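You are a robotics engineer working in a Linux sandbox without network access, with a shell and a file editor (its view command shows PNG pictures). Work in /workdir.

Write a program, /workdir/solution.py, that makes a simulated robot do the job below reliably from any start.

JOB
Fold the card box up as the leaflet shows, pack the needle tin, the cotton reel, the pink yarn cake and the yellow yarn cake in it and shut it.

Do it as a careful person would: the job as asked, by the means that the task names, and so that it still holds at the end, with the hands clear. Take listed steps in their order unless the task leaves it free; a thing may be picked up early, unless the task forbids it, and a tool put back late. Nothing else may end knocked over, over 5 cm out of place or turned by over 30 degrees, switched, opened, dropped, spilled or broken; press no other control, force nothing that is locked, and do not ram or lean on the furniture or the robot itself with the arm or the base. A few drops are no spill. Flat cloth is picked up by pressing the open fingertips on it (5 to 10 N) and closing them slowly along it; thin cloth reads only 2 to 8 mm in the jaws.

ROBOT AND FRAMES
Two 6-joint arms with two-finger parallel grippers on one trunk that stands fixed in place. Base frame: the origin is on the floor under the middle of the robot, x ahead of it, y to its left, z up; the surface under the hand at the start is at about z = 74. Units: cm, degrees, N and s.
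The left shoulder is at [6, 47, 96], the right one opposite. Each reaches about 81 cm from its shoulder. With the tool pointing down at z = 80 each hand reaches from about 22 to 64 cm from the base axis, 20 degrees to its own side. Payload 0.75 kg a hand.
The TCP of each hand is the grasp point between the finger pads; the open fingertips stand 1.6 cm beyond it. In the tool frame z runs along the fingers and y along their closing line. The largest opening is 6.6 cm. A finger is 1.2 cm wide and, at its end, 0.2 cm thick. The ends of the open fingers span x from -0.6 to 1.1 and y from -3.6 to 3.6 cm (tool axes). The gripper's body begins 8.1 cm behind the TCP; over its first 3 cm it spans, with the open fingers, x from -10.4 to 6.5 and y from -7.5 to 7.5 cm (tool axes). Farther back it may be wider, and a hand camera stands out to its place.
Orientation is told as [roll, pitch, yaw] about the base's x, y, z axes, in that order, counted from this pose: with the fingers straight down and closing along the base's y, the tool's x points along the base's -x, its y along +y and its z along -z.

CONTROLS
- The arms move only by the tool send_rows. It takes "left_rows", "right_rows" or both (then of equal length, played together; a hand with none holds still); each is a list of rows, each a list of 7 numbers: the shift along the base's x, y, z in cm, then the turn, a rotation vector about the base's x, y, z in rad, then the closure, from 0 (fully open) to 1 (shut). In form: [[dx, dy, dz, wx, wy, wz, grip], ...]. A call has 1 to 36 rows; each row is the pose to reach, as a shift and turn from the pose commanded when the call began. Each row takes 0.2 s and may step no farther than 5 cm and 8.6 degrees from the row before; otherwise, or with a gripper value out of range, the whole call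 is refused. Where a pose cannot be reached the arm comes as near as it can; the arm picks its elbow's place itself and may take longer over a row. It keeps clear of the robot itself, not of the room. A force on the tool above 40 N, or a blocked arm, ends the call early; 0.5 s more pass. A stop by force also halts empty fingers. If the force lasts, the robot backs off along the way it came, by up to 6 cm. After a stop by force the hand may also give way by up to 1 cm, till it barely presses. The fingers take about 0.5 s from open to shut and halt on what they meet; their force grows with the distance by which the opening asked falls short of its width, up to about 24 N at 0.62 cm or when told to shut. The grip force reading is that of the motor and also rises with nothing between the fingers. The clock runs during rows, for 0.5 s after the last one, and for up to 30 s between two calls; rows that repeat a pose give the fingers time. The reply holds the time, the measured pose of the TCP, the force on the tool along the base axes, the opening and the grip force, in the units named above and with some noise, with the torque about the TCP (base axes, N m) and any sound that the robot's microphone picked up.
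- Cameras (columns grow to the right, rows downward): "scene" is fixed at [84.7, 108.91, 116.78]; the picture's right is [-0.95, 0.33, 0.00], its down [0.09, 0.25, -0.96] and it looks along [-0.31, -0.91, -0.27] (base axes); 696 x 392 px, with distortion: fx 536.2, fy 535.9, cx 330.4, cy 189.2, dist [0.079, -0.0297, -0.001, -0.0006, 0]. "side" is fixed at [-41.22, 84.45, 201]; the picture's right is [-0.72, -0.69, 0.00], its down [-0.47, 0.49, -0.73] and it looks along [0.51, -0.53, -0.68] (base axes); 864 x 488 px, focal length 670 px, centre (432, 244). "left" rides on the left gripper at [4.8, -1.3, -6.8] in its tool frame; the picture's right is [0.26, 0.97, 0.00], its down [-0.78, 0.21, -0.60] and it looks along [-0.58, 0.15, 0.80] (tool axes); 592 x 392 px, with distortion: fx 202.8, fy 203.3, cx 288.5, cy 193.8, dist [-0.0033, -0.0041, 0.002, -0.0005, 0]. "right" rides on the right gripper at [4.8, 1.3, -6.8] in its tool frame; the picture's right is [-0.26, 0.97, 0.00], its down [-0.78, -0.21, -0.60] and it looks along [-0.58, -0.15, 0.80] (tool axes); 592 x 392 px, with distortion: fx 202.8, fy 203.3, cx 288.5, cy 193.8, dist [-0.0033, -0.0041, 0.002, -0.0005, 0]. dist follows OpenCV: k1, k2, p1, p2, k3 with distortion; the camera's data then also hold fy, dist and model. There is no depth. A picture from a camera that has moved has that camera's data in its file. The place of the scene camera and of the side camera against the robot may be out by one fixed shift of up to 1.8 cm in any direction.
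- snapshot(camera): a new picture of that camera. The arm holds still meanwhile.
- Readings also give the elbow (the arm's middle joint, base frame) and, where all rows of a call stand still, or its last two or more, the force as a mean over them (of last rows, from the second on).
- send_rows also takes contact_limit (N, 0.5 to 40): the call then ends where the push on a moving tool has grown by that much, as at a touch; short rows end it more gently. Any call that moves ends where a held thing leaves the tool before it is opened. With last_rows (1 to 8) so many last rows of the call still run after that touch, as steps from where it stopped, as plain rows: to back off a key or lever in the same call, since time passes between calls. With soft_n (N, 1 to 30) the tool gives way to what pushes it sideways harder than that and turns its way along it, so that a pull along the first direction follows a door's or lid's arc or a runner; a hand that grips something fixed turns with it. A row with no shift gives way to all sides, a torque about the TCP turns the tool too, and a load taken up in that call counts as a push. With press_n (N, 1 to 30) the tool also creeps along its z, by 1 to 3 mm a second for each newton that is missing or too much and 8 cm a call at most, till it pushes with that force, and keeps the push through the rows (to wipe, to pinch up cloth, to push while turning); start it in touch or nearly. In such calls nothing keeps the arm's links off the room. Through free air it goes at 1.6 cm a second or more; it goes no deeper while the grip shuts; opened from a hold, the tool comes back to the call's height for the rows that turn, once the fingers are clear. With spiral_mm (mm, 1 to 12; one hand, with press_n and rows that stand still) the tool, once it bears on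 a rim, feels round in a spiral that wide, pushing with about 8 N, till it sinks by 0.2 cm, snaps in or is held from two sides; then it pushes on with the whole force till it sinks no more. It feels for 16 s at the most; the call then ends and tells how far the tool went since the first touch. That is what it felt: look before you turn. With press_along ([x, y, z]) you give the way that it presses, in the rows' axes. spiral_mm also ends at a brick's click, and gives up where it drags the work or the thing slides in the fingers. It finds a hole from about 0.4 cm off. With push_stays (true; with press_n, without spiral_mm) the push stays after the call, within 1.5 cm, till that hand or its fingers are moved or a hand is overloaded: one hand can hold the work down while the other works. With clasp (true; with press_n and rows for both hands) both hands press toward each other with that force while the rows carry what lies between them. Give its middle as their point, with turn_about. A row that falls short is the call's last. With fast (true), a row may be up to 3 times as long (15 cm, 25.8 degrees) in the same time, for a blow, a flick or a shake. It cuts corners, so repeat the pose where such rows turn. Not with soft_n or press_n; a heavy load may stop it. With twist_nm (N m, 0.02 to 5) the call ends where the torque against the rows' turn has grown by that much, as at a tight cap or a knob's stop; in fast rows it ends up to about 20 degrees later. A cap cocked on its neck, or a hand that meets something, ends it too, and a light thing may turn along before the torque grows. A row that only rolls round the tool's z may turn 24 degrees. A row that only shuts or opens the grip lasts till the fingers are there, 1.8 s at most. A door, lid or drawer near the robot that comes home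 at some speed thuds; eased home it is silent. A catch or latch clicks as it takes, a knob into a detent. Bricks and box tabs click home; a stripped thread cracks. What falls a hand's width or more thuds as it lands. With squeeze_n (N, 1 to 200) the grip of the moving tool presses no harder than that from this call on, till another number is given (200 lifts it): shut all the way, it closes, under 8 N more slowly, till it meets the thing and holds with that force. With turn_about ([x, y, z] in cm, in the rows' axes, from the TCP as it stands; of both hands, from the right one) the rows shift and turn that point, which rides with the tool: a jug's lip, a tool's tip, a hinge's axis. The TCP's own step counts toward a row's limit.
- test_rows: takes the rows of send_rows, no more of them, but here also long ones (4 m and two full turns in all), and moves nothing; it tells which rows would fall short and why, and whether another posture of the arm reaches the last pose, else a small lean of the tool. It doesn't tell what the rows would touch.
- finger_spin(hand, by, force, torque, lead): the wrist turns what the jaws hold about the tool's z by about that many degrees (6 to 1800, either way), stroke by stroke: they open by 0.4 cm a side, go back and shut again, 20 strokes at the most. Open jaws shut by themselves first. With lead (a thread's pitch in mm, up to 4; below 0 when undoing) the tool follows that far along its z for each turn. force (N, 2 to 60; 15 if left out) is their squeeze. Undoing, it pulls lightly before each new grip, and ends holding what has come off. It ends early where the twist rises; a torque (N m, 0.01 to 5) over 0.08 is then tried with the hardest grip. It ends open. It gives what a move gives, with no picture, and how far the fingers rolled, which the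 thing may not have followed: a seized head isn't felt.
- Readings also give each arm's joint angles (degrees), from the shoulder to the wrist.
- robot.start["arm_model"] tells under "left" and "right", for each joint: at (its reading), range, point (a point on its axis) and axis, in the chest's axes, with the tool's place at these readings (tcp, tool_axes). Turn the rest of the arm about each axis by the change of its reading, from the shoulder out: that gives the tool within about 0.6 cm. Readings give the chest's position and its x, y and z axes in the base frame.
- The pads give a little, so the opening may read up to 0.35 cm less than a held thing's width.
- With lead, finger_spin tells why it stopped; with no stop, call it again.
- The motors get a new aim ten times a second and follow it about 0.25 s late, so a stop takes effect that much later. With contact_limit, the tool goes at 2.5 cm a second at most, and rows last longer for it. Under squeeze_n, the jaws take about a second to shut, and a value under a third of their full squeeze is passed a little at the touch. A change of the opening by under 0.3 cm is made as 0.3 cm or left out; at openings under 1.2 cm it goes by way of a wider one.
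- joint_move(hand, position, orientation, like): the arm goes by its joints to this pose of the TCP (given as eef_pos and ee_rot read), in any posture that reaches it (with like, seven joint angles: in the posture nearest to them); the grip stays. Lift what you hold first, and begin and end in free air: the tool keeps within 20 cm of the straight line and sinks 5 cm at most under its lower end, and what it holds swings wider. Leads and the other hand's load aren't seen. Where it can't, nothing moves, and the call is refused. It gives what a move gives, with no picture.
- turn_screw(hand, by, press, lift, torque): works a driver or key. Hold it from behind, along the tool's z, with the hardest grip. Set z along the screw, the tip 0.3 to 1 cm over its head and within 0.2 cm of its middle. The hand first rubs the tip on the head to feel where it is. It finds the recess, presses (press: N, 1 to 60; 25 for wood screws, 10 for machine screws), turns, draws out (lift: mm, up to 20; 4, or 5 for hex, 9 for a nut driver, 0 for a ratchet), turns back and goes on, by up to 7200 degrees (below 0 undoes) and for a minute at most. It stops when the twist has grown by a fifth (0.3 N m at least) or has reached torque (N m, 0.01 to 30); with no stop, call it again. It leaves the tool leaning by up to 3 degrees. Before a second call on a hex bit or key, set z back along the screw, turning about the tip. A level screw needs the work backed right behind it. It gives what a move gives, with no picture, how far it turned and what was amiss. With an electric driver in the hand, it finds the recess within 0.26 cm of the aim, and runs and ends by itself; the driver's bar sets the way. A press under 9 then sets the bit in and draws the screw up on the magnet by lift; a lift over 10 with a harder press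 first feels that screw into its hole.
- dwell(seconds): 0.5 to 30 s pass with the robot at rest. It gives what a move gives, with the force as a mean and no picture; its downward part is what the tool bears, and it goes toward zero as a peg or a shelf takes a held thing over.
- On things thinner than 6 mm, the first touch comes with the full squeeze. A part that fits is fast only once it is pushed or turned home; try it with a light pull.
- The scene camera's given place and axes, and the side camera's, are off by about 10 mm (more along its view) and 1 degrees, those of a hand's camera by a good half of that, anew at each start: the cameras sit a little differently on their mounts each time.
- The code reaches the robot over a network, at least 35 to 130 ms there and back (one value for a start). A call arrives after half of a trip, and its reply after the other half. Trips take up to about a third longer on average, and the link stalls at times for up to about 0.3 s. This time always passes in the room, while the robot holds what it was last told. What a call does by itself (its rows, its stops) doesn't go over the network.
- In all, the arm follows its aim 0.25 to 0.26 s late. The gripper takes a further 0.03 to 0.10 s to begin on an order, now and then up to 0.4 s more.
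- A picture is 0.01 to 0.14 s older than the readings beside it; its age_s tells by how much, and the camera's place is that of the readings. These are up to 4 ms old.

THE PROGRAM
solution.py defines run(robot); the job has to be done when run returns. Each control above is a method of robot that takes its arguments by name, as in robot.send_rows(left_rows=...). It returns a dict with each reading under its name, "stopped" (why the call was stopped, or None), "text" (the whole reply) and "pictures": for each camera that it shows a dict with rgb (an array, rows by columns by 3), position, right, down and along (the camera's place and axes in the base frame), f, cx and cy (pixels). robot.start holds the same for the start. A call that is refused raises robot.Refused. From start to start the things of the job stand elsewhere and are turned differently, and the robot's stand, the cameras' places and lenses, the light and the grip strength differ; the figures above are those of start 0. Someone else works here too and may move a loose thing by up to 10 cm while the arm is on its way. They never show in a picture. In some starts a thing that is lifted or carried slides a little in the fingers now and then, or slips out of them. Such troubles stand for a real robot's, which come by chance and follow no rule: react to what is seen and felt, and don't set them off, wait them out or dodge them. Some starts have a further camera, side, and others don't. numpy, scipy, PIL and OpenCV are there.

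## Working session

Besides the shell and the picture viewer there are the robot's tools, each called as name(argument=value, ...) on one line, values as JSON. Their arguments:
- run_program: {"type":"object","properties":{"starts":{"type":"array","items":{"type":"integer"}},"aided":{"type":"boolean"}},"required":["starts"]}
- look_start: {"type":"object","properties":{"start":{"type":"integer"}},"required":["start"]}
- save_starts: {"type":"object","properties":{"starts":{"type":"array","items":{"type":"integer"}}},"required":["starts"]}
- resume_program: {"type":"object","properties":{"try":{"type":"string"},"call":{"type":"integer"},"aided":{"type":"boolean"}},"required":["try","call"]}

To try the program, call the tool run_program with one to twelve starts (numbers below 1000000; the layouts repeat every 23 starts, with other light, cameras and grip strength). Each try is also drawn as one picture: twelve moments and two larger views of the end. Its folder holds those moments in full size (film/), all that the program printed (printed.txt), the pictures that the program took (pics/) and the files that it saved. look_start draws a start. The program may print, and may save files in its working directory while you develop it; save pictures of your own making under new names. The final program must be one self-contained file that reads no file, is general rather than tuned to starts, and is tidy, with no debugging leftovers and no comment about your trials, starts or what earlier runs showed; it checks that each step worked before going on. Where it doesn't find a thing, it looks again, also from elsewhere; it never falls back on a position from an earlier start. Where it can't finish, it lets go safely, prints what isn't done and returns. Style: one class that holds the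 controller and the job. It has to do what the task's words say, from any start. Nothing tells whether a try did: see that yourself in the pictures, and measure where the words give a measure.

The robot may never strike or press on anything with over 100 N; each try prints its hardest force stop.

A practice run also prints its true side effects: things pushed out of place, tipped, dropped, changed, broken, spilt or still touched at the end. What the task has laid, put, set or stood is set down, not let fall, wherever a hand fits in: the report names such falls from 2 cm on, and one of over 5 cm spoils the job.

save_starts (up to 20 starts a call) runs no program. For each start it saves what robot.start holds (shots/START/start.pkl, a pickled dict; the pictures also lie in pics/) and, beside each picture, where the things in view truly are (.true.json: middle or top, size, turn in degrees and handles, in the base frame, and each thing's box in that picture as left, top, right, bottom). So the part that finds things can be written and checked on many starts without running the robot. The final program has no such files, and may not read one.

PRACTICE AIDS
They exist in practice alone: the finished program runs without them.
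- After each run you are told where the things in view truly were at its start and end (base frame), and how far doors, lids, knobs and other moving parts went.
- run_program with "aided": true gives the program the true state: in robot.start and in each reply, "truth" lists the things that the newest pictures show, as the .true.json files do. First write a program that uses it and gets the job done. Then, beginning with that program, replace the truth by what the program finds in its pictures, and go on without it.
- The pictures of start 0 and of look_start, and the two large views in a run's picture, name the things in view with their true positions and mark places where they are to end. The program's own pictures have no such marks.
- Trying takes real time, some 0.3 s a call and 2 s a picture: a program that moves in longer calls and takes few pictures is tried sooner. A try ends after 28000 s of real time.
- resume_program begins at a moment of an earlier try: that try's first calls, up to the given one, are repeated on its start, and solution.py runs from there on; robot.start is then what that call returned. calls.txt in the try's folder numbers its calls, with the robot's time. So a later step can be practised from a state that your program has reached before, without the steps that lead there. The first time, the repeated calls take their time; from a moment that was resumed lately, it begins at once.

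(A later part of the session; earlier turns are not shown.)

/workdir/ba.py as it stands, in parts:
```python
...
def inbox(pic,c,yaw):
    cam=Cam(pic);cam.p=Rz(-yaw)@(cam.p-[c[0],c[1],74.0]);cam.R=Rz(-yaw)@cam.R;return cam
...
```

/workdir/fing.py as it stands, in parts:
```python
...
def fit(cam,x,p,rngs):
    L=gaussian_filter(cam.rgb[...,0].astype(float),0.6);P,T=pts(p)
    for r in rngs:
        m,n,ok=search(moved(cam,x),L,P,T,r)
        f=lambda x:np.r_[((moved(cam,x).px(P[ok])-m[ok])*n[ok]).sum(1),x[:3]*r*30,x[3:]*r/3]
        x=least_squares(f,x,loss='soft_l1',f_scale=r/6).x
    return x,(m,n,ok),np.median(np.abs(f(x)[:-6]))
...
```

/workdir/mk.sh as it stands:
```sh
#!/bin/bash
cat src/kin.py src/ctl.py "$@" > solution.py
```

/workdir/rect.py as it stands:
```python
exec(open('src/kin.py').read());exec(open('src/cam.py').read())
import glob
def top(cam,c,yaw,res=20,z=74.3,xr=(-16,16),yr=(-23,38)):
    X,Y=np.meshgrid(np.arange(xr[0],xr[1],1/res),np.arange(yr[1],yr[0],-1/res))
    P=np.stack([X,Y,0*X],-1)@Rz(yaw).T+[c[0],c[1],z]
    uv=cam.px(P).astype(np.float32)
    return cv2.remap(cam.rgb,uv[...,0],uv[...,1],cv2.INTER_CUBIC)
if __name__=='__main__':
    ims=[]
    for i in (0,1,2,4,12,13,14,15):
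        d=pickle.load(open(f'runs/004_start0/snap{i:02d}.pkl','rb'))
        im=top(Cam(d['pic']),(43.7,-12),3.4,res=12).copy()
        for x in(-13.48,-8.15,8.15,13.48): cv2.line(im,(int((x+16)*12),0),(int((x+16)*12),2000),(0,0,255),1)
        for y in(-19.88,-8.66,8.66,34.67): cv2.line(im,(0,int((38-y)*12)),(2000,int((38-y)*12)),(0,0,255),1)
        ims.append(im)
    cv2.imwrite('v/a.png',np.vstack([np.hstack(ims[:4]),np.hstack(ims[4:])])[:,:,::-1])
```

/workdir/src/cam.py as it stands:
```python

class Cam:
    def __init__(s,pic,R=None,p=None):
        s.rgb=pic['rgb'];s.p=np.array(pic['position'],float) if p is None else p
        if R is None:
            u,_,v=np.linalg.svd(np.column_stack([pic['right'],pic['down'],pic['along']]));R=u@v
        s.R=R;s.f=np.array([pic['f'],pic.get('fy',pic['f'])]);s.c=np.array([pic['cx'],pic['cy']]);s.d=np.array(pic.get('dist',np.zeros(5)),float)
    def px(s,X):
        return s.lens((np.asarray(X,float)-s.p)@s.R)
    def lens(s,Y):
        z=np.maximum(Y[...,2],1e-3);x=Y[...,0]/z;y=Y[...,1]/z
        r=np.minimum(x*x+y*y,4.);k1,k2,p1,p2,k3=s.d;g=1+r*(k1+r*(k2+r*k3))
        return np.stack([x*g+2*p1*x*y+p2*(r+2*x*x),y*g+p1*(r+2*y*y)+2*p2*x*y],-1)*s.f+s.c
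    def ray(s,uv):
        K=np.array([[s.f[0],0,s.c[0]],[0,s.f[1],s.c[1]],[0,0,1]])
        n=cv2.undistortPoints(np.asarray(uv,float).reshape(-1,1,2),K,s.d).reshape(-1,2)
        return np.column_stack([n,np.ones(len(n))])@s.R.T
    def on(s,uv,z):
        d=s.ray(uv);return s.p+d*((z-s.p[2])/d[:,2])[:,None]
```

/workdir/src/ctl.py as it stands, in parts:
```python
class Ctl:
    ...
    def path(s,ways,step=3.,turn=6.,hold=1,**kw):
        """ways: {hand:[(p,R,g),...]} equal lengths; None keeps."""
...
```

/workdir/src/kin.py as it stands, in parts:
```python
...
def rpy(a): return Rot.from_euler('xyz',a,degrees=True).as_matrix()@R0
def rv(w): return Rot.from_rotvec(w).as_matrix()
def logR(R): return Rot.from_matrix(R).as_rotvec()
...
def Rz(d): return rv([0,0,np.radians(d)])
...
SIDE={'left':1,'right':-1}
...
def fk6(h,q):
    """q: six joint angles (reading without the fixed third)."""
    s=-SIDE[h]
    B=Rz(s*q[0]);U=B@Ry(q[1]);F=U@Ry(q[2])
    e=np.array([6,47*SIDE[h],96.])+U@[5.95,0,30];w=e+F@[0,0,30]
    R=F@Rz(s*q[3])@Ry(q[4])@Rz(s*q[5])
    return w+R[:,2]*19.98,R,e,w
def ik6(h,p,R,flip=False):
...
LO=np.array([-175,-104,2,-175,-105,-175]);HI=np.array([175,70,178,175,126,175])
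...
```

```bash
cd /workdir; sed -i 's/^p0=.*/p0=np.array([0.84,0.285,0.204,0.426,1.631,-0.12,-0.36,0.099])/' fing.py; cat > cal.py <<'E'
import ba,fing,glob,sys
exec(open('src/kin.py').read());exec(open('src/cam.py').read())
from scipy.optimize import least_squares
np.set_printoptions(precision=2,suppress=True,linewidth=200)
OUT=pickle.load(open('outline.pkl','rb'))
def nominal(h):
    k=SIDE[h];u,_,v=np.linalg.svd(np.array([[0.256*k,0.967,0],[-0.776,0.205*k,-0.597],[-0.577,0.153*k,0.802]]).T)
    return u@v,np.array([4.76,-1.27*k,-6.75])
def handeye(pics,h):
    X=[fing.fit(Cam(p,*nominal(h)),np.zeros(6),fing.p0,(30,20,12,8,5,3,3))[0] for p in pics]
    x=np.median(X,0);print('he',h,x*[57,57,57,1,1,1],np.std(X,0)*[57,57,57,1,1,1])
    R,p=nominal(h);return rv(x[:3])@R,p+x[3:]
def boxpose(T):
    T={t['name']:t for t in T};c=np.array(T['card box']['centre'])
    a=[np.arctan2(-(t['centre'][0]-c[0]),t['centre'][1]-c[1]) for n,t in T.items() if n in('card box lid flap','card box lid')]
    return c,np.degrees(np.mean(a))
data={}
for run in('runs/006_start5','runs/006_start22'):
    D=[pickle.load(open(f,'rb')) for f in sorted(glob.glob(run+'/snap*.pkl'))]
    c,yaw=boxpose(sum([d['truth'] for d in D],[]));print(c,yaw)
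    for h in SIDE:
        Dh=[d for d in D if d['cam']==h];Rc,pc=handeye([d['pic'] for d in Dh[:8]],h);rows=[]
        for d in Dh:
            cam,o,e=ba.fit(ba.inbox(d['pic'],c,yaw),OUT)
            Rw=Rz(yaw)@cam.R@Rc.T;pw=Rz(yaw)@cam.p+[c[0],c[1],74]-Rw@pc
            p=np.array(d['r'][h+'_eef_pos']);R=rpy(d['r'][h+'_ee_rot']);q=np.delete(d['r'][h+'_joint angles'],2)
            qc=ik6(h,d['P'][h],d['R'][h]);qt=ik6(h,pw,Rw)
            print(o[2].sum(),round(e,2),pw-p,np.degrees(R.T@logR(Rw@R.T)),'q',q.round(0),'dq',qt-q,'cmd-q',qc-q)
            rows.append(dict(n=o[2].sum(),e=e,pw=pw,Rw=Rw,p=p,R=R,q=q,qc=qc))
        data[run,h]=rows
pickle.dump(data,open('cal.pkl','wb'))
E
python3 cal.py | cut -c1-190 | head -60
```

```text
[39.2 -5.4 74.1] 0.8309234711995286
he left [-0.32  0.22  0.11 -0.06 -0.05 -0.11] [0.03 0.02 0.05 0.   0.01 0.01]
147 0.1 [-0.14 -0.24 -0.08] [-0.25 -0.97  3.82] q [ 51.  54.  47.   5. 102. -14.] dq [ 0.25 -0.76  1.37  0.2  -1.69 -3.58] cmd-q [ 0.51  0.76 -1.64 -0.85  0.11 -0.27]
118 0.07 [-0.09 -0.13  0.22] [ 1.07 -0.37  3.78] q [51. 46. 55. 16. 60. 57.] dq [ 0.11 -0.89  1.45  0.4  -1.67 -4.  ] cmd-q [ 0.05 -0.8  -1.58  0.29  1.1   0.02]
198 0.07 [-0.19 -0.2  -0.1 ] [ 0.98 -0.35  3.71] q [ 50.  55.  42.  19. 117.  74.] dq [ 0.24 -1.06  1.87 -0.03 -1.99 -3.78] cmd-q [-0.46  1.03 -1.61  0.78  0.73  0.14]
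170 0.08 [-0.22 -0.24  0.05] [ 0.64 -0.99  3.8 ] q [59. 60. 35. 16. 87. 30.] dq [ 0.31 -1.48  2.71  0.05 -2.52 -3.83] cmd-q [ 0.44  1.81 -4.1  -0.46  2.    0.33]
65 0.06 [ 0.12 -0.25  0.01] [ 0.22 -0.69  3.62] q [41. 31. 88. 18. 27. 75.] dq [ 0.36  0.31 -0.61 -2.01 -0.24 -1.4 ] cmd-q [-0.72 -1.02 -0.29  2.41  0.18 -2.36]
66 0.07 [-0.02 -0.02  0.06] [1.19 0.14 3.87] q [47. 45. 73. 46. 64. 86.] dq [ 0.2  -0.85  1.5   0.46 -1.79 -4.29] cmd-q [-0.1   1.22 -1.62  1.63  0.83 -1.11]
164 0.08 [-0.13 -0.15  0.07] [ 1.27 -0.05  3.84] q [45. 45. 61. 15. 74. 93.] dq [ 0.29 -1.09  1.85 -0.02 -1.98 -3.73] cmd-q [-0.47 -0.85 -1.35  0.82  0.25 -0.4 ]
96 0.1 [-0.17 -0.15  0.16] [1.17 0.27 3.82] q [ 60.  45.  71.  24.  50. 102.] dq [ 0.31 -0.77  1.27  0.19 -1.85 -3.76] cmd-q [-0.35 -0.75 -0.26  2.25 -0.14 -1.73]
153 0.07 [-0.19 -0.18  0.07] [1.2  0.27 3.81] q [ 50.  50.  55.  -1.  76. 107.] dq [ 0.33 -1.11  1.9  -0.17 -2.04 -3.38] cmd-q [-0.44  1.02 -2.08  0.94  0.5  -0.48]
149 0.08 [-0.1  -0.13  0.12] [ 0.28 -1.06  3.85] q [49. 36. 79. 28. 59.  8.] dq [ 0.21 -0.66  1.08  0.21 -1.53 -3.9 ] cmd-q [ 0.03 -0.55 -1.2  -0.77  0.64  0.33]
167 0.07 [-0.18 -0.19  0.07] [ 1.2  -0.19  3.85] q [53. 43. 55. 11. 88. 78.] dq [ 0.29 -1.01  1.73  0.05 -1.93 -3.69] cmd-q [ 0.06  0.8  -1.42  0.67  0.54 -0.09]
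186 0.09 [-0.1  -0.11  0.06] [ 0.59 -0.87  3.85] q [50. 42. 72. 34. 66. 30.] dq [ 0.24 -0.7   1.26  0.28 -1.7  -4.06] cmd-q [-0.18 -0.46 -1.41  0.04  1.02 -0.2 ]
144 0.07 [-0.23 -0.27  0.06] [-0.13 -1.06  3.78] q [57. 53. 43.  8. 88. -6.] dq [ 0.31 -1.03  1.77  0.1  -1.93 -3.49] cmd-q [ 0.63  0.45 -1.32 -1.05 -0.07  0.  ]
161 0.08 [-0.27 -0.35  0.03] [-0.78 -0.65  3.76] q [ 60.  43.  64. -26.  83. -46.] dq [ 0.4  -0.51  0.69  0.07 -1.06 -3.25] cmd-q [ 0.66 -1.93  1.57 -1.67 -1.86  1.11]
159 0.08 [-0.19 -0.24  0.11] [-0.28 -1.1   3.75] q [ 49.  37.  86.  -5.  52. -17.] dq [ 0.34 -0.64  1.03  0.03 -1.6  -3.44] cmd-q [ 0.41 -0.68 -0.51 -1.68 -0.31  1.93]
122 0.06 [-0.19 -0.15  0.21] [ 1.26 -0.41  3.86] q [49. 36. 72. -2. 61. 70.] dq [ 0.29 -0.97  1.52 -0.02 -1.86 -3.51] cmd-q [-0.3  -0.69 -1.82  0.56  0.78  0.03]
172 0.07 [-0.05 -0.16  0.11] [-0.07 -1.03  3.7 ] q [ 40.  46.  48.   6.  87. -14.] dq [ 0.09 -0.99  1.55  0.2  -1.61 -3.64] cmd-q [ 0.2   0.01 -0.48 -1.12 -0.49 -0.07]
182 0.07 [-0.32 -0.36 -0.05] [-0.79 -0.53  3.76] q [ 72.  56.  42. -40. 104. -55.] dq [ 0.47 -0.24  0.32  0.24 -0.72 -3.3 ] cmd-q [ 0.37 -0.66  1.39 -1.24 -1.65  1.26]
145 0.07 [-0.42 -0.33  0.12] [-0.77 -0.81  3.72] q [ 62.  33.  90. -33.  46. -44.] dq [ 0.52 -0.5   0.83 -0.13 -1.15 -3.06] cmd-q [ 0.42 -1.02  0.78 -3.09 -1.25  3.62]
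136 0.07 [-0.21 -0.31 -0.02] [-0.7  -0.77  3.77] q [ 58.  45.  63. -20.  87. -42.] dq [ 0.32 -0.48  0.74  0.19 -1.18 -3.31] cmd-q [ 0.19  0.12 -0.03 -1.3  -1.25  1.25]
202 0.08 [-0.18 -0.37 -0.02] [-0.74 -0.73  3.85] q [ 64.  65.  14.  -9. 122. -47.] dq [ 0.3  -1.03  1.86  0.32 -1.81 -3.22] cmd-q [ 0.57 -2.96  5.56 -1.01 -3.96  0.24]
162 0.07 [-0.23 -0.29 -0.06] [-1.    0.1   3.76] q [ 56.  61.  40. -28.  99. -89.] dq [ 0.4  -0.82  1.59  0.11 -1.47 -3.03] cmd-q [ 0.18 -3.07  3.39 -1.1  -3.27  1.27]
122 0.07 [-0.34 -0.3  -0.13] [-0.97 -0.24  3.78] q [ 68.  46.  75. -34.  91. -72.] dq [ 0.51 -0.27  0.48  0.25 -0.97 -3.24] cmd-q [ 0.53 -1.55  1.17 -1.25 -1.74  1.6 ]
173 0.09 [-0.15 -0.18  0.09] [-0.78 -0.75  3.7 ] q [ 45.  54.  32.   2.  96. -48.] dq [ 0.21 -1.79  3.15  0.06 -2.49 -3.48] cmd-q [ 0.36 -1.55  1.92 -1.36 -2.41  0.82]
169 0.08 [-0.11 -0.23  0.07] [-0.8  -0.74  3.73] q [ 44.  45.  62.   2.  77. -48.] dq [ 0.21 -0.72  1.19  0.11 -1.47 -3.54] cmd-q [ 0.17 -1.44  0.32 -1.13 -1.17  0.54]
91 0.08 [-0.29 -0.36  0.04] [-0.97 -0.44  3.7 ] q [ 55.  50.  59. -35.  78. -57.] dq [ 0.48 -0.63  1.09 -0.09 -1.2  -2.97] cmd-q [ 0.56 -0.4   0.86 -1.89 -1.84  1.51]
he right [ 0.03  0.04 -0.53  0.67  0.19 -0.1 ] [0.05 0.05 0.08 0.01 0.02 0.01]
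114 0.08 [-0.01  0.19 -0.08] [-0.94 -0.81 -0.17] q [ 56.  41.  70.   1.  79. 117.] dq [ 0.58  0.05 -0.1  -1.04 -0.4   0.58] cmd-q [-0.35  0.21 -0.19  1.33 -1.02 -0.5 ]
70 0.09 [ 0.    0.13 -0.  ] [-0.38 -1.34 -0.36] q [40. 31. 91.  2. 69. 78.] dq [ 0.72 -0.28  0.34 -1.16 -0.79  0.74] cmd-q [-0.55 -0.33 -0.53  0.75  0.14 -1.22]
115 0.06 [-0.06  0.1  -0.28] [ 0.63 -1.04  0.18] q [43. 46. 76. 42. 86. 27.] dq [ 0.41 -0.12  0.28 -0.81 -1.07  0.58] cmd-q [ 0.27  0.91 -1.21  0.    0.58 -0.62]
219 0.07 [ 0.02  0.15 -0.21] [ 0.36 -1.05  0.11] q [46. 44. 66. 24. 87. 37.] dq [ 0.44  0.02  0.08 -0.83 -0.82  0.51] cmd-q [ 0.34 -0.34 -1.41 -0.11  0.71 -0.19]
134 0.09 [0.04 0.19 0.03] [-0.02 -1.12 -0.21] q [42. 36. 71.  1. 72. 60.] dq [ 0.54 -0.17  0.12 -1.   -0.61  0.62] cmd-q [-0.22 -1.   -0.11  0.15 -0.08  0.25]
179 0.07 [-0.04  0.18 -0.04] [ 0.97 -0.44 -0.22] q [ 45.  37.  75.  13.  68. -18.] dq [ 0.53 -0.28  0.44 -0.83 -0.97  0.61] cmd-q [ 0.63  0.11  0.17 -0.76 -0.74 -0.04]
87 0.08 [-0.1   0.35  0.13] [0.36 1.21 0.27] q [  47.   52.   49.  -40.  107. -103.] dq [ 0.58 -0.02  0.13 -0.81 -0.24  0.46] cmd-q [ 0.5  -1.58  3.14 -0.68 -2.96  1.76]
167 0.08 [-0.06  0.21  0.01] [0.37 1.01 0.13] q [  45.   63.   33.  -15.  105. -103.] dq [ 0.47 -0.16  0.35 -0.72 -0.63  0.52] cmd-q [-0.02 -2.56  4.88 -0.52 -4.5   1.01]
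230 0.1 [-0.03  0.05 -0.18] [ 1.01 -0.04  0.06] q [ 31.  46.  72.  27.  89. -34.] dq [ 0.32 -0.26  0.51 -0.62 -0.98  0.33] cmd-q [ 0.14 -1.33  0.23 -0.82 -0.77  0.43]
179 0.08 [ 0.03  0.1  -0.12] [ 0.47 -0.98 -0.19] q [43. 24. 98. 20. 71. 34.] dq [ 0.54 -0.11  0.13 -0.92 -0.81  0.62] cmd-q [ 0.38 -0.4  -0.09 -0.21 -0.04  0.14]
163 0.07 [-0.01  0.24  0.01] [-0.41 -1.12 -0.12] q [54. 46. 53. -2. 84. 78.] dq [ 0.51 -0.02  0.13 -1.11 -0.61  0.55] cmd-q [-0.11  0.28 -0.56  0.49 -0.04  0.1 ]
122 0.06 [ 0.07  0.17 -0.04] [ 0.6  -0.84 -0.22] q [46. 36. 70.  1. 81. 16.] dq [ 0.43 -0.16  0.26 -0.78 -0.84  0.39] cmd-q [ 0.03 -0.92 -0.05 -0.5  -0.04  0.05]
192 0.08 [-0.1   0.35  0.03] [ 0.91 -0.02 -0.45] q [ 59.  35.  83. -25.  65. -39.] dq [ 0.54  0.05  0.05 -0.78 -0.5   0.43] cmd-q [ 0.79 -1.16  1.05 -2.14 -1.3   1.98]
276 0.08 [-0.03  0.18  0.02] [ 0.83 -0.28 -0.43] q [ 55.  21.  98.   2.  62. -23.] dq [ 0.55 -0.13  0.08 -0.73 -0.59  0.45] cmd-q [ 0.36 -0.85  0.53 -1.16 -1.19  1.61]
216 0.07 [-0.06  0.19 -0.01] [ 0.56  0.71 -0.38] q [ 49.  36.  81.  -2.  64. -88.] dq [ 0.45 -0.11  0.25 -0.81 -0.6   0.46] cmd-q [ 0.14 -0.55  1.35 -1.45 -3.15  0.92]
96 0.07 [0.06 0.42 0.29] [-0.06  0.27 -0.57] q [ 44.  39.  81. -24.  70. -14.] dq [ 0.33  0.41 -1.46  0.18  1.16 -0.73] cmd-q [ 0.28  0.9   0.   -1.75 -0.22  1.94]
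270 0.09 [ 0.02  0.13 -0.12] [ 0.61 -0.82  0.21] q [28. 40. 65. 23. 97. 15.] dq [ 0.4  -0.23  0.3  -0.71 -0.87  0.44] cmd-q [-0.05 -0.2  -0.73 -0.32  0.12 -0.1 ]Traceback (most recent call last):
  File "/workdir/cal.py", line 28, in <module>
    print(o[2].sum(),round(e,2),pw-p,np.degrees(R.T@logR(Rw@R.T)),'q',q.round(0),'dq',qt-q,'cmd-q',qc-q)
                                                                                      ~~^~
TypeError: unsupported operand type(s) for -: 'NoneType' and 'float'
```

```bash
cd /workdir; sed -i "s/^            print(o\[2\].sum().*/            pass/" cal.py; python3 cal.py; cat > cal2.py <<'E'
exec(open('src/kin.py').read())
np.set_printoptions(precision=2,suppress=True,linewidth=200)
data=pickle.load(open('cal.pkl','rb'))
def jac(h,q):
    p,R,e,w=fk6(h,q);J=[]
    for i in range(6):
        d=np.zeros(6);d[i]=0.01;p2,R2=fk6(h,q+d)[:2];J.append(np.r_[p2-p,np.degrees(logR(R2@R.T))]/0.01)
    return np.array(J).T
W=np.array([1,1,1,.3,.3,.3])
for (run,h),rows in data.items():
    rows=[r for r in rows if r['n']>100]
    for model in('off','off+tool','off+tool+sag','off+tool+sag+lash','world+tool'):
        A=[];b=[]
        for r in rows:
            J=jac(h,r['q']);p,R,e,w=fk6(h,r['q']);cols=[J] if 'off' in model else [np.eye(6)]
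            if 'tool' in model: cols.append(np.block([[R,0*R],[0*R,R]]))
            if 'sag' in model:
                rr=lambda x:np.hypot(*(x-[6,47*SIDE[h],0])[:2])
                m=(w+p)/2
                cols.append(np.column_stack([J[:,1]*(rr(e)*2+rr(w)+rr(m))/100,J[:,2]*(rr(w)+rr(m)-2*rr(e))/50,J[:,4]*-J[2,4]*3,J[:,3]*-J[2,3]*3]))
            if 'lash' in model: cols.append(J*np.tanh((r['qc']-r['q'])/0.2))
            A.append(np.hstack(cols)*W[:,None]);b.append(np.r_[r['pw']-r['p'],np.degrees(logR(r['Rw']@r['R'].T))]*W)
        A=np.vstack(A);b=np.concatenate(b);x=np.linalg.solve(A.T@A+0.002*np.eye(A.shape[1]),A.T@b);res=(b-A@x).reshape(-1,6)/W
        print(run[-7:],h,model,'res',res.std(0),'x',x)
    E=np.array([r['qc']-r['q'] for r in rows]);print('   deadband',E.mean(0),E.std(0))
E
python3 cal2.py
```

```text
[39.2 -5.4 74.1] 0.8309234711995286
he left [-0.32  0.22  0.11 -0.06 -0.05 -0.11] [0.03 0.02 0.05 0.   0.01 0.01]
he right [ 0.03  0.04 -0.53  0.67  0.19 -0.1 ] [0.05 0.05 0.08 0.01 0.02 0.01]
[37.8 -3.7 74.1] 6.20511014915999
he left [-0.44  0.4  -0.04 -0.67 -0.08  0.51] [0.02 0.08 0.04 0.01 0.01 0.01]
he right [-0.43 -0.1  -0.04 -0.43  0.51  0.22] [0.04 0.04 0.04 0.01 0.01 0.01]
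_start5 left off res [0.07 0.08 0.04 0.12 0.1  0.13] x [ 0.3  -0.63  1.    0.05 -1.34 -3.51]
_start5 left off+tool res [0.06 0.08 0.04 0.08 0.1  0.11] x [ 0.34 -0.66  1.04 -0.03 -1.3  -1.73 -0.05  0.01 -0.    0.17 -0.08  1.73]
_start5 left off+tool+sag res [0.05 0.07 0.03 0.11 0.12 0.08] x [ 0.34 -1.22  0.76 -0.05 -1.35 -1.73 -0.04  0.01  0.05  0.19  0.03  1.73  0.29  0.3  -0.01  0.41]
_start5 left off+tool+sag+lash res [0.05 0.07 0.03 0.11 0.12 0.09] x [ 0.33 -1.08  0.81 -0.01 -1.31 -1.74 -0.03  0.04  0.05  0.15 -0.02  1.74  0.22  0.22  0.01  0.38  0.05  0.02  0.03  0.04 -0.04  0.11]
_start5 left world+tool res [0.06 0.04 0.07 0.14 0.17 0.31] x [-0.22 -0.2  -0.09 -0.75 -0.57 -0.12 -0.06  0.02 -0.17  0.06 -0.16  3.7 ]
   deadband [ 0.18 -0.56 -0.2  -0.68 -0.53  0.59] [0.35 1.23 2.06 1.   1.48 0.94]
_start5 right off res [0.06 0.03 0.04 0.13 0.11 0.08] x [ 0.47 -0.11  0.19 -0.81 -0.7   0.45]
_start5 right off+tool res [0.04 0.03 0.03 0.1  0.09 0.07] x [ 0.47 -0.08  0.23 -0.83 -0.69  0.22 -0.04  0.04 -0.05 -0.04 -0.13  0.22]
_start5 right off+tool+sag res [0.04 0.03 0.03 0.1  0.09 0.07] x [ 0.47 -0.12  0.13 -0.84 -0.7   0.22 -0.04  0.04 -0.06 -0.04 -0.12  0.22  0.02  0.11  0.02 -0.04]
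_start5 right off+tool+sag+lash res [0.03 0.04 0.03 0.09 0.09 0.06] x [ 0.48 -0.16  0.18 -0.83 -0.71  0.22 -0.06  0.04 -0.04 -0.04 -0.12  0.22  0.04  0.08  0.01 -0.07 -0.03  0.    0.    0.01 -0.02 -0.01]
_start5 right world+tool res [0.05 0.07 0.07 0.09 0.13 0.21] x [-0.06  0.18 -0.14 -0.18 -0.93  0.84 -0.05 -0.01 -0.11 -0.09 -0.19  0.59]
   deadband [ 0.18 -0.64  0.51 -0.47 -0.96  0.39] [0.39 0.99 1.92 1.02 1.5  0.9 ]
start22 left off res [0.05 0.05 0.04 0.11 0.15 0.07] x [-0.87 -0.24  0.3   2.05  0.23 -2.87]
start22 left off+tool res [0.04 0.03 0.03 0.09 0.12 0.06] x [-0.87 -0.24  0.42  2.06  0.08 -1.43 -0.01  0.01 -0.07  0.02  0.14  1.43]
start22 left off+tool+sag res [0.04 0.03 0.02 0.07 0.12 0.06] x [-0.87 -0.57  0.83  2.06  0.09 -1.43 -0.01  0.02 -0.09  0.01  0.11  1.43  0.23 -0.39 -0.05 -0.08]
start22 left off+tool+sag+lash res [0.03 0.03 0.02 0.07 0.12 0.05] x [-0.87 -0.48  0.8   2.03  0.03 -1.43  0.02  0.02 -0.1   0.02  0.17  1.43  0.18 -0.36 -0.12 -0.08  0.    0.01  0.02 -0.06  0.05  0.03]
start22 left world+tool res [0.12 0.12 0.21 0.25 0.16 0.32] x [ 0.06  0.34  0.01 -0.95  1.58  1.59 -0.07 -0.15 -0.05  0.15  0.2   3.01]
   deadband [ 0.21 -0.26 -0.21 -0.79 -0.65  0.66] [0.39 0.81 1.28 1.07 1.12 1.  ]
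start22 right off res [0.07 0.1  0.04 0.15 0.17 0.16] x [-1.72 -0.11 -0.15  3.09  1.35  0.88]
start22 right off+tool res [0.04 0.09 0.06 0.13 0.18 0.11] x [-1.74 -0.01  0.02  3.13  1.1   0.42  0.01  0.03 -0.19  0.11  0.07  0.42]
start22 right off+tool+sag res [0.05 0.07 0.05 0.15 0.17 0.1 ] x [-1.74  0.36  0.36  3.14  1.04  0.41  0.    0.02 -0.26  0.15 -0.01  0.41 -0.19 -0.3  -0.14 -0.45]
start22 right off+tool+sag+lash res [0.05 0.07 0.05 0.14 0.17 0.11] x [-1.74  0.39  0.37  3.13  1.05  0.42 -0.    0.02 -0.26  0.13 -0.01  0.42 -0.21 -0.31 -0.13 -0.43 -0.    0.01 -0.    0.01  0.02 -0.01]
start22 right world+tool res [0.17 0.21 0.31 0.39 0.34 0.52] x [ 0.27 -0.6   0.25  1.09  2.83 -3.36 -0.01  0.2  -0.04  0.21  0.26  0.2 ]
   deadband [ 0.24 -0.34 -0.31 -0.65 -0.71  0.71] [0.39 1.02 1.54 0.82 1.53 0.81]
```

```bash
cd /workdir; cat > src/e4.py <<'E'
def run(robot):
    c=Ctl(robot);rng=np.random.default_rng(1);log=[]
    home={h:ik6(h,[34,24*SIDE[h],90],rpy([-10*SIDE[h],-15,-30*SIDE[h]])) for h in SIDE}
    c.path({h:[fk6(h,home[h])[:2]+(0,)] for h in SIDE})
    qp=dict(home)
    for n in range(150):
        ways={};amp=rng.choice([0.1,0.3,1.]);qn={}
        for h in SIDE:
            while True:
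                q=qp[h]+amp*((home[h]-qp[h])*0.3+rng.normal(size=6)*[6,10,14,15,15,15])
                p,R,e,w=fk6(h,q)
                if 81<p[2]<100 and p[0]<54 and p[0]>28 and p[1]*SIDE[h]>13 and (q>LO+5).all() and (q<HI-5).all() and q[2]>25 and q[4]>20 and R[2,2]<-0.5: break
            ways[h]=[fk6(h,qp[h]+(q-qp[h])*f)[:2]+(0,) for f in np.linspace(0,1,5)[1:]];qn[h]=q
        hold=int(rng.choice([0,1,3]))
        ok=c.path(ways,hold=hold);qp=qn
        log.append(dict(ok=ok,hold=hold,amp=amp,q=qn,P=dict(c.P),R=dict(c.R),r={k:v for k,v in c.r.items() if k not in('truth','text')}))
    pickle.dump(log,open('log.pkl','wb'))
E
./mk.sh src/e4.py
```

```text
(no output)
```

run_program(starts=[5,9])

```text
start 5: the program ran to its end; ended at 273 s after 151 calls; force stops 0; side effects: none; picture: runs/007_start5/film.png
truly, at the start (base frame, cm): card box middle [39.2, -5.4, 74.1], turned 1.0 degrees; needle tin middle [43.2, -33.1, 74.9], turned -23.0 degrees; card box inside top [39.2, -5.3, 74.3], turned 1.0 degrees; cotton reel middle [59.0, -24.3, 75.1], turned -43.0 degrees; pink yarn cake middle [40.4, 35.3, 75.2], turned -104.0 degrees; yellow yarn cake middle [54.2, 32.4, 75.2], turned 89.0 degrees; card box front wall middle [39.4, -16.8, 74.1], turned to -0.0 degrees (shut 90.0, open 0.0); card box wall top middle [39.4, -19.8, 74.1], turned to -0.0 degrees (shut 90.0, open 0.0); card box inner wall middle [39.5, -22.7, 74.1], turned to -0.0 degrees (shut 90.0, open 0.0); card box left front ear middle [28.6, -16.9, 74.1], turned to -0.0 degrees (shut 90.0, open 0.0); card box right front ear middle [50.2, -16.5, 74.1], turned to -0.0 degrees (shut 90.0, open 0.0); card box left side middle [28.4, -5.6, 74.1], turned to -0.0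 degrees (shut 90.0, open 0.0); card box right side middle [50.0, -5.3, 74.1], turned to -0.0 degrees (shut 90.0, open 0.0); card box left lid wing middle [29.1, 16.9, 74.1], turned to 0.0 degrees (shut 90.0, open 0.0); card box lid middle [38.9, 16.7, 74.1], turned to 0.0 degrees (shut 90.0, open 0.0); card box left back ear middle [28.2, 5.6, 74.1], turned to 0.0 degrees (shut 90.0, open 0.0)
truly, at the end (base frame, cm): card box middle [39.2, -5.4, 74.1], turned 1.0 degrees; needle tin middle [43.2, -33.1, 74.9], turned -23.0 degrees; card box inside top [39.2, -5.3, 74.3], turned 1.0 degrees; cotton reel middle [59.0, -24.3, 75.1], turned -43.0 degrees; pink yarn cake middle [40.4, 35.3, 75.2], turned -104.0 degrees; yellow yarn cake middle [54.2, 32.4, 75.2], turned 89.0 degrees; card box lid flap middle [38.7, 27.0, 74.1], turned to 0.0 degrees (shut 90.0, open 0.0); card box inner wall middle [39.5, -22.7, 74.1], turned to -0.0 degrees (shut 90.0, open 0.0); card box left lid wing middle [29.1, 16.9, 74.1], turned to 0.0 degrees (shut 90.0, open 0.0); card box wall top middle [39.4, -19.8, 74.1], turned to -0.0 degrees (shut 90.0, open 0.0); card box lid middle [38.9, 16.7, 74.1], turned to 0.0 degrees (shut 90.0, open 0.0); card box left front ear middle [28.6, -16.9, 74.1], turned to -0.0 degrees (shut 90.0, open 0.0); card box front wall middle [39.4, -16.8, 74.1], turned to -0.0 degrees (shut 90.0, open 0.0); card box right lid wing middle [48.6, 17.2, 74.1], turned to 0.0 degrees (shut 90.0, open 0.0); card box right front ear middle [50.2, -16.5, 74.1], turned to -0.0 degrees (shut 90.0, open 0.0); card box left back ear middle [28.2, 5.6, 74.1], turned to 0.0 degrees (shut 90.0, open 0.0)
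truly, parts that move: card box front wall turns from 90 (shut) to 0 (open) degrees: -0 at the start, -0 to -0 on the way, -0 at the end; card box wall top turns from 90 (shut) to 0 (open) degrees: -0 at the start, -0 to -0 on the way, -0 at the end; card box inner wall turns from 90 (shut) to 0 (open) degrees: -0 at the start, -0 to -0 on the way, -0 at the end; card box left front ear turns from 90 (shut) to 0 (open) degrees: -0 at the start, -0 to -0 on the way, -0 at the end; card box right front ear turns from 90 (shut) to 0 (open) degrees: -0 at the start, -0 to -0 on the way, -0 at the end; card box left side turns from 90 (shut) to 0 (open) degrees: -0 at the start, -0 to -0 on the way, -0 at the end; card box right side turns from 90 (shut) to 0 (open) degrees: -0 at the start, -0 to -0 on the way, -0 at the end; card box left lid wing turns from 90 (shut) to 0 (open) degrees: 0 at the start, 0 to 0 on the way, 0 at the end

start 9: the program ran to its end; ended at 290 s after 151 calls; force stops 0; side effects: none; picture: runs/007_start9/film.png
truly, at the start (base frame, cm): card box middle [34.3, -6.3, 74.1], turned -36.0 degrees; needle tin middle [36.0, -35.1, 74.9], turned 119.0 degrees; card box inside top [34.4, -6.1, 74.3], turned -36.0 degrees; cotton reel middle [58.5, -22.2, 75.1], turned -101.0 degrees; pink yarn cake middle [42.9, 34.2, 75.2], turned 32.0 degrees; yellow yarn cake middle [42.4, 55.5, 75.2], turned -6.0 degrees; card box left lid wing middle [39.6, 17.6, 74.1], turned to 0.0 degrees (shut 90.0, open 0.0); card box front wall middle [27.6, -15.4, 74.1], turned to -0.0 degrees (shut 90.0, open 0.0); card box wall top middle [25.8, -17.8, 74.1], turned to -0.0 degrees (shut 90.0, open 0.0); card box left back ear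 middle [32.2, 9.2, 74.1], turned to 0.0 degrees (shut 90.0, open 0.0); card box left front ear middle [18.9, -9.0, 74.1], turned to -0.0 degrees (shut 90.0, open 0.0); card box inner wall middle [24.1, -20.2, 74.1], turned to 0.0 degrees (shut 90.0, open 0.0); card box lid middle [47.3, 11.6, 74.1], turned to 0.0 degrees (shut 90.0, open 0.0); card box left side middle [25.5, 0.1, 74.1], turned to -0.0 degrees (shut 90.0, open 0.0); card box right front ear middle [36.4, -21.7, 74.1], turned to -0.0 degrees (shut 90.0, open 0.0); card box lid flap middle [53.4, 20.0, 74.1], turned to 0.0 degrees (shut 90.0, open 0.0)
truly, at the end (base frame, cm): card box middle [34.3, -6.3, 74.1], turned -36.0 degrees; needle tin middle [36.0, -35.1, 74.9], turned 119.0 degrees; card box inside top [34.4, -6.1, 74.3], turned -36.0 degrees; cotton reel middle [58.5, -22.2, 75.1], turned -101.0 degrees; pink yarn cake middle [42.9, 34.2, 75.2], turned 32.0 degrees; yellow yarn cake middle [42.4, 55.5, 75.2], turned -6.0 degrees; card box right front ear middle [36.4, -21.7, 74.1], turned to -0.0 degrees (shut 90.0, open 0.0); card box inner wall middle [24.1, -20.2, 74.1], turned to 0.0 degrees (shut 90.0, open 0.0); card box left lid wing middle [39.6, 17.6, 74.1], turned to 0.0 degrees (shut 90.0, open 0.0); card box wall top middle [25.8, -17.8, 74.1], turned to -0.0 degrees (shut 90.0, open 0.0); card box front wall middle [27.6, -15.4, 74.1], turned to -0.0 degrees (shut 90.0, open 0.0); card box left back ear middle [32.2, 9.2, 74.1], turned to 0.0 degrees (shut 90.0, open 0.0); card box right side middle [43.0, -12.6, 74.1], turned to -0.0 degrees (shut 90.0, open 0.0); card box lid flap middle [53.4, 20.0, 74.1], turned to 0.0 degrees (shut 90.0, open 0.0); card box lid middle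 [47.3, 11.6, 74.1], turned to 0.0 degrees (shut 90.0, open 0.0); card box left front ear middle [18.9, -9.0, 74.1], turned to -0.0 degrees (shut 90.0, open 0.0)
truly, parts that move: card box left lid wing turns from 90 (shut) to 0 (open) degrees: 0 at the start, 0 to 0 on the way, 0 at the end; card box front wall turns from 90 (shut) to 0 (open) degrees: -0 at the start, -0 to -0 on the way, -0 at the end; card box wall top turns from 90 (shut) to 0 (open) degrees: -0 at the start, -0 to -0 on the way, -0 at the end; card box left back ear turns from 90 (shut) to 0 (open) degrees: 0 at the start, 0 to 0 on the way, 0 at the end; card box left front ear turns from 90 (shut) to 0 (open) degrees: -0 at the start, -0 to -0 on the way, -0 at the end; card box inner wall turns from 90 (shut) to 0 (open) degrees: 0 at the start, 0 to 0 on the way, 0 at the end; card box lid turns from 90 (shut) to 0 (open) degrees: 0 at the start, 0 to 0 on the way, 0 at the end; card box left side turns from 90 (shut) to 0 (open) degrees: -0 at the start, -0 to -0 on the way, -0 at the end
```

```bash
cd /workdir; grep -c '!!' runs/007_start*/printed.txt; python3 -c "import matplotlib; print(matplotlib.__version__)"; python3 -c "import mujoco" ; cat > db.py <<'E'
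exec(open('src/kin.py').read())
np.set_printoptions(precision=2,suppress=True,linewidth=200)
ims=[]
for run in('runs/007_start5','runs/007_start9'):
  log=pickle.load(open(run+'/log.pkl','rb'))
  for h in SIDE:
    qc=np.array([l['q'][h] for l in log]);qm=np.array([np.delete(l['r'][h+'_joint angles'],2) for l in log]);hold=np.array([l['hold'] for l in log])[1:]
    d=np.diff(qm,axis=0);e=(qc-qm)[1:];row=[]
    for j in range(6):
        im=np.full((250,300,3),255,np.uint8);cv2.line(im,(0,125),(300,125),(0,0,0));cv2.line(im,(150,0),(150,250),(0,0,0))
        for v in(-2,-1,1,2):cv2.line(im,(0,125-v*50),(300,125-v*50),(200,200,200))
        for x,y,k in zip(d[:,j],e[:,j],hold): cv2.circle(im,(int(150+x*10),int(125-y*50)),2,{0:(0,0,255),1:(0,160,0),3:(255,0,0)}[k],-1)
        row.append(im)
        m=np.abs(d[:,j])>0.5
        print(run[-6:],h,j,'+',e[m&(d[:,j]>0),j].mean().round(2),e[m&(d[:,j]>0),j].std().round(2),'-',e[m&(d[:,j]<0),j].mean().round(2),e[m&(d[:,j]<0),j].std().round(2))
    ims.append(np.hstack(row))
cv2.imwrite('v/a.png',np.vstack(ims))
E
python3 db.py
```

```text
runs/007_start5/printed.txt:0
runs/007_start9/printed.txt:0
start5 left 0 + 0.79 0.25 - 0.27 0.22
start5 left 1 + 0.89 0.35 - -0.11 0.33
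start5 left 2 + 0.04 0.36 - -0.59 0.29
start5 left 3 + -1.36 0.78 - -1.69 0.86
start5 left 4 + -0.68 0.51 - -0.83 0.48
start5 left 5 + 1.56 0.93 - 1.37 1.12
start5 right 0 + 0.73 0.24 - 0.14 0.25
start5 right 1 + 1.13 0.44 - -0.18 0.45
start5 right 2 + 0.32 0.32 - -0.43 0.34
start5 right 3 + -1.52 1.0 - -1.84 0.92
start5 right 4 + -0.83 0.43 - -1.04 0.34
start5 right 5 + 1.85 0.99 - 1.55 1.19
start9 left 0 + 0.69 0.31 - 0.23 0.28
start9 left 1 + 0.85 0.27 - -0.26 0.35
start9 left 2 + 0.05 0.31 - -0.88 0.25
start9 left 3 + -1.15 0.81 - -1.33 0.81
start9 left 4 + -0.4 0.42 - -0.58 0.41
start9 left 5 + 1.36 1.02 - 0.97 1.03
start9 right 0 + 0.93 0.25 - 0.23 0.24
start9 right 1 + 0.99 0.42 - -0.25 0.47
start9 right 2 + 0.11 0.4 - -0.7 0.39
start9 right 3 + -1.82 0.89 - -2.05 0.86
start9 right 4 + -0.85 0.45 - -1.06 0.46
start9 right 5 + 2.22 0.9 - 1.86 1.07Traceback (most recent call last):
  File "<string>", line 1, in <module>
    import matplotlib; print(matplotlib.__version__)
    ^^^^^^^^^^^^^^^^^
ModuleNotFoundError: No module named 'matplotlib'
```

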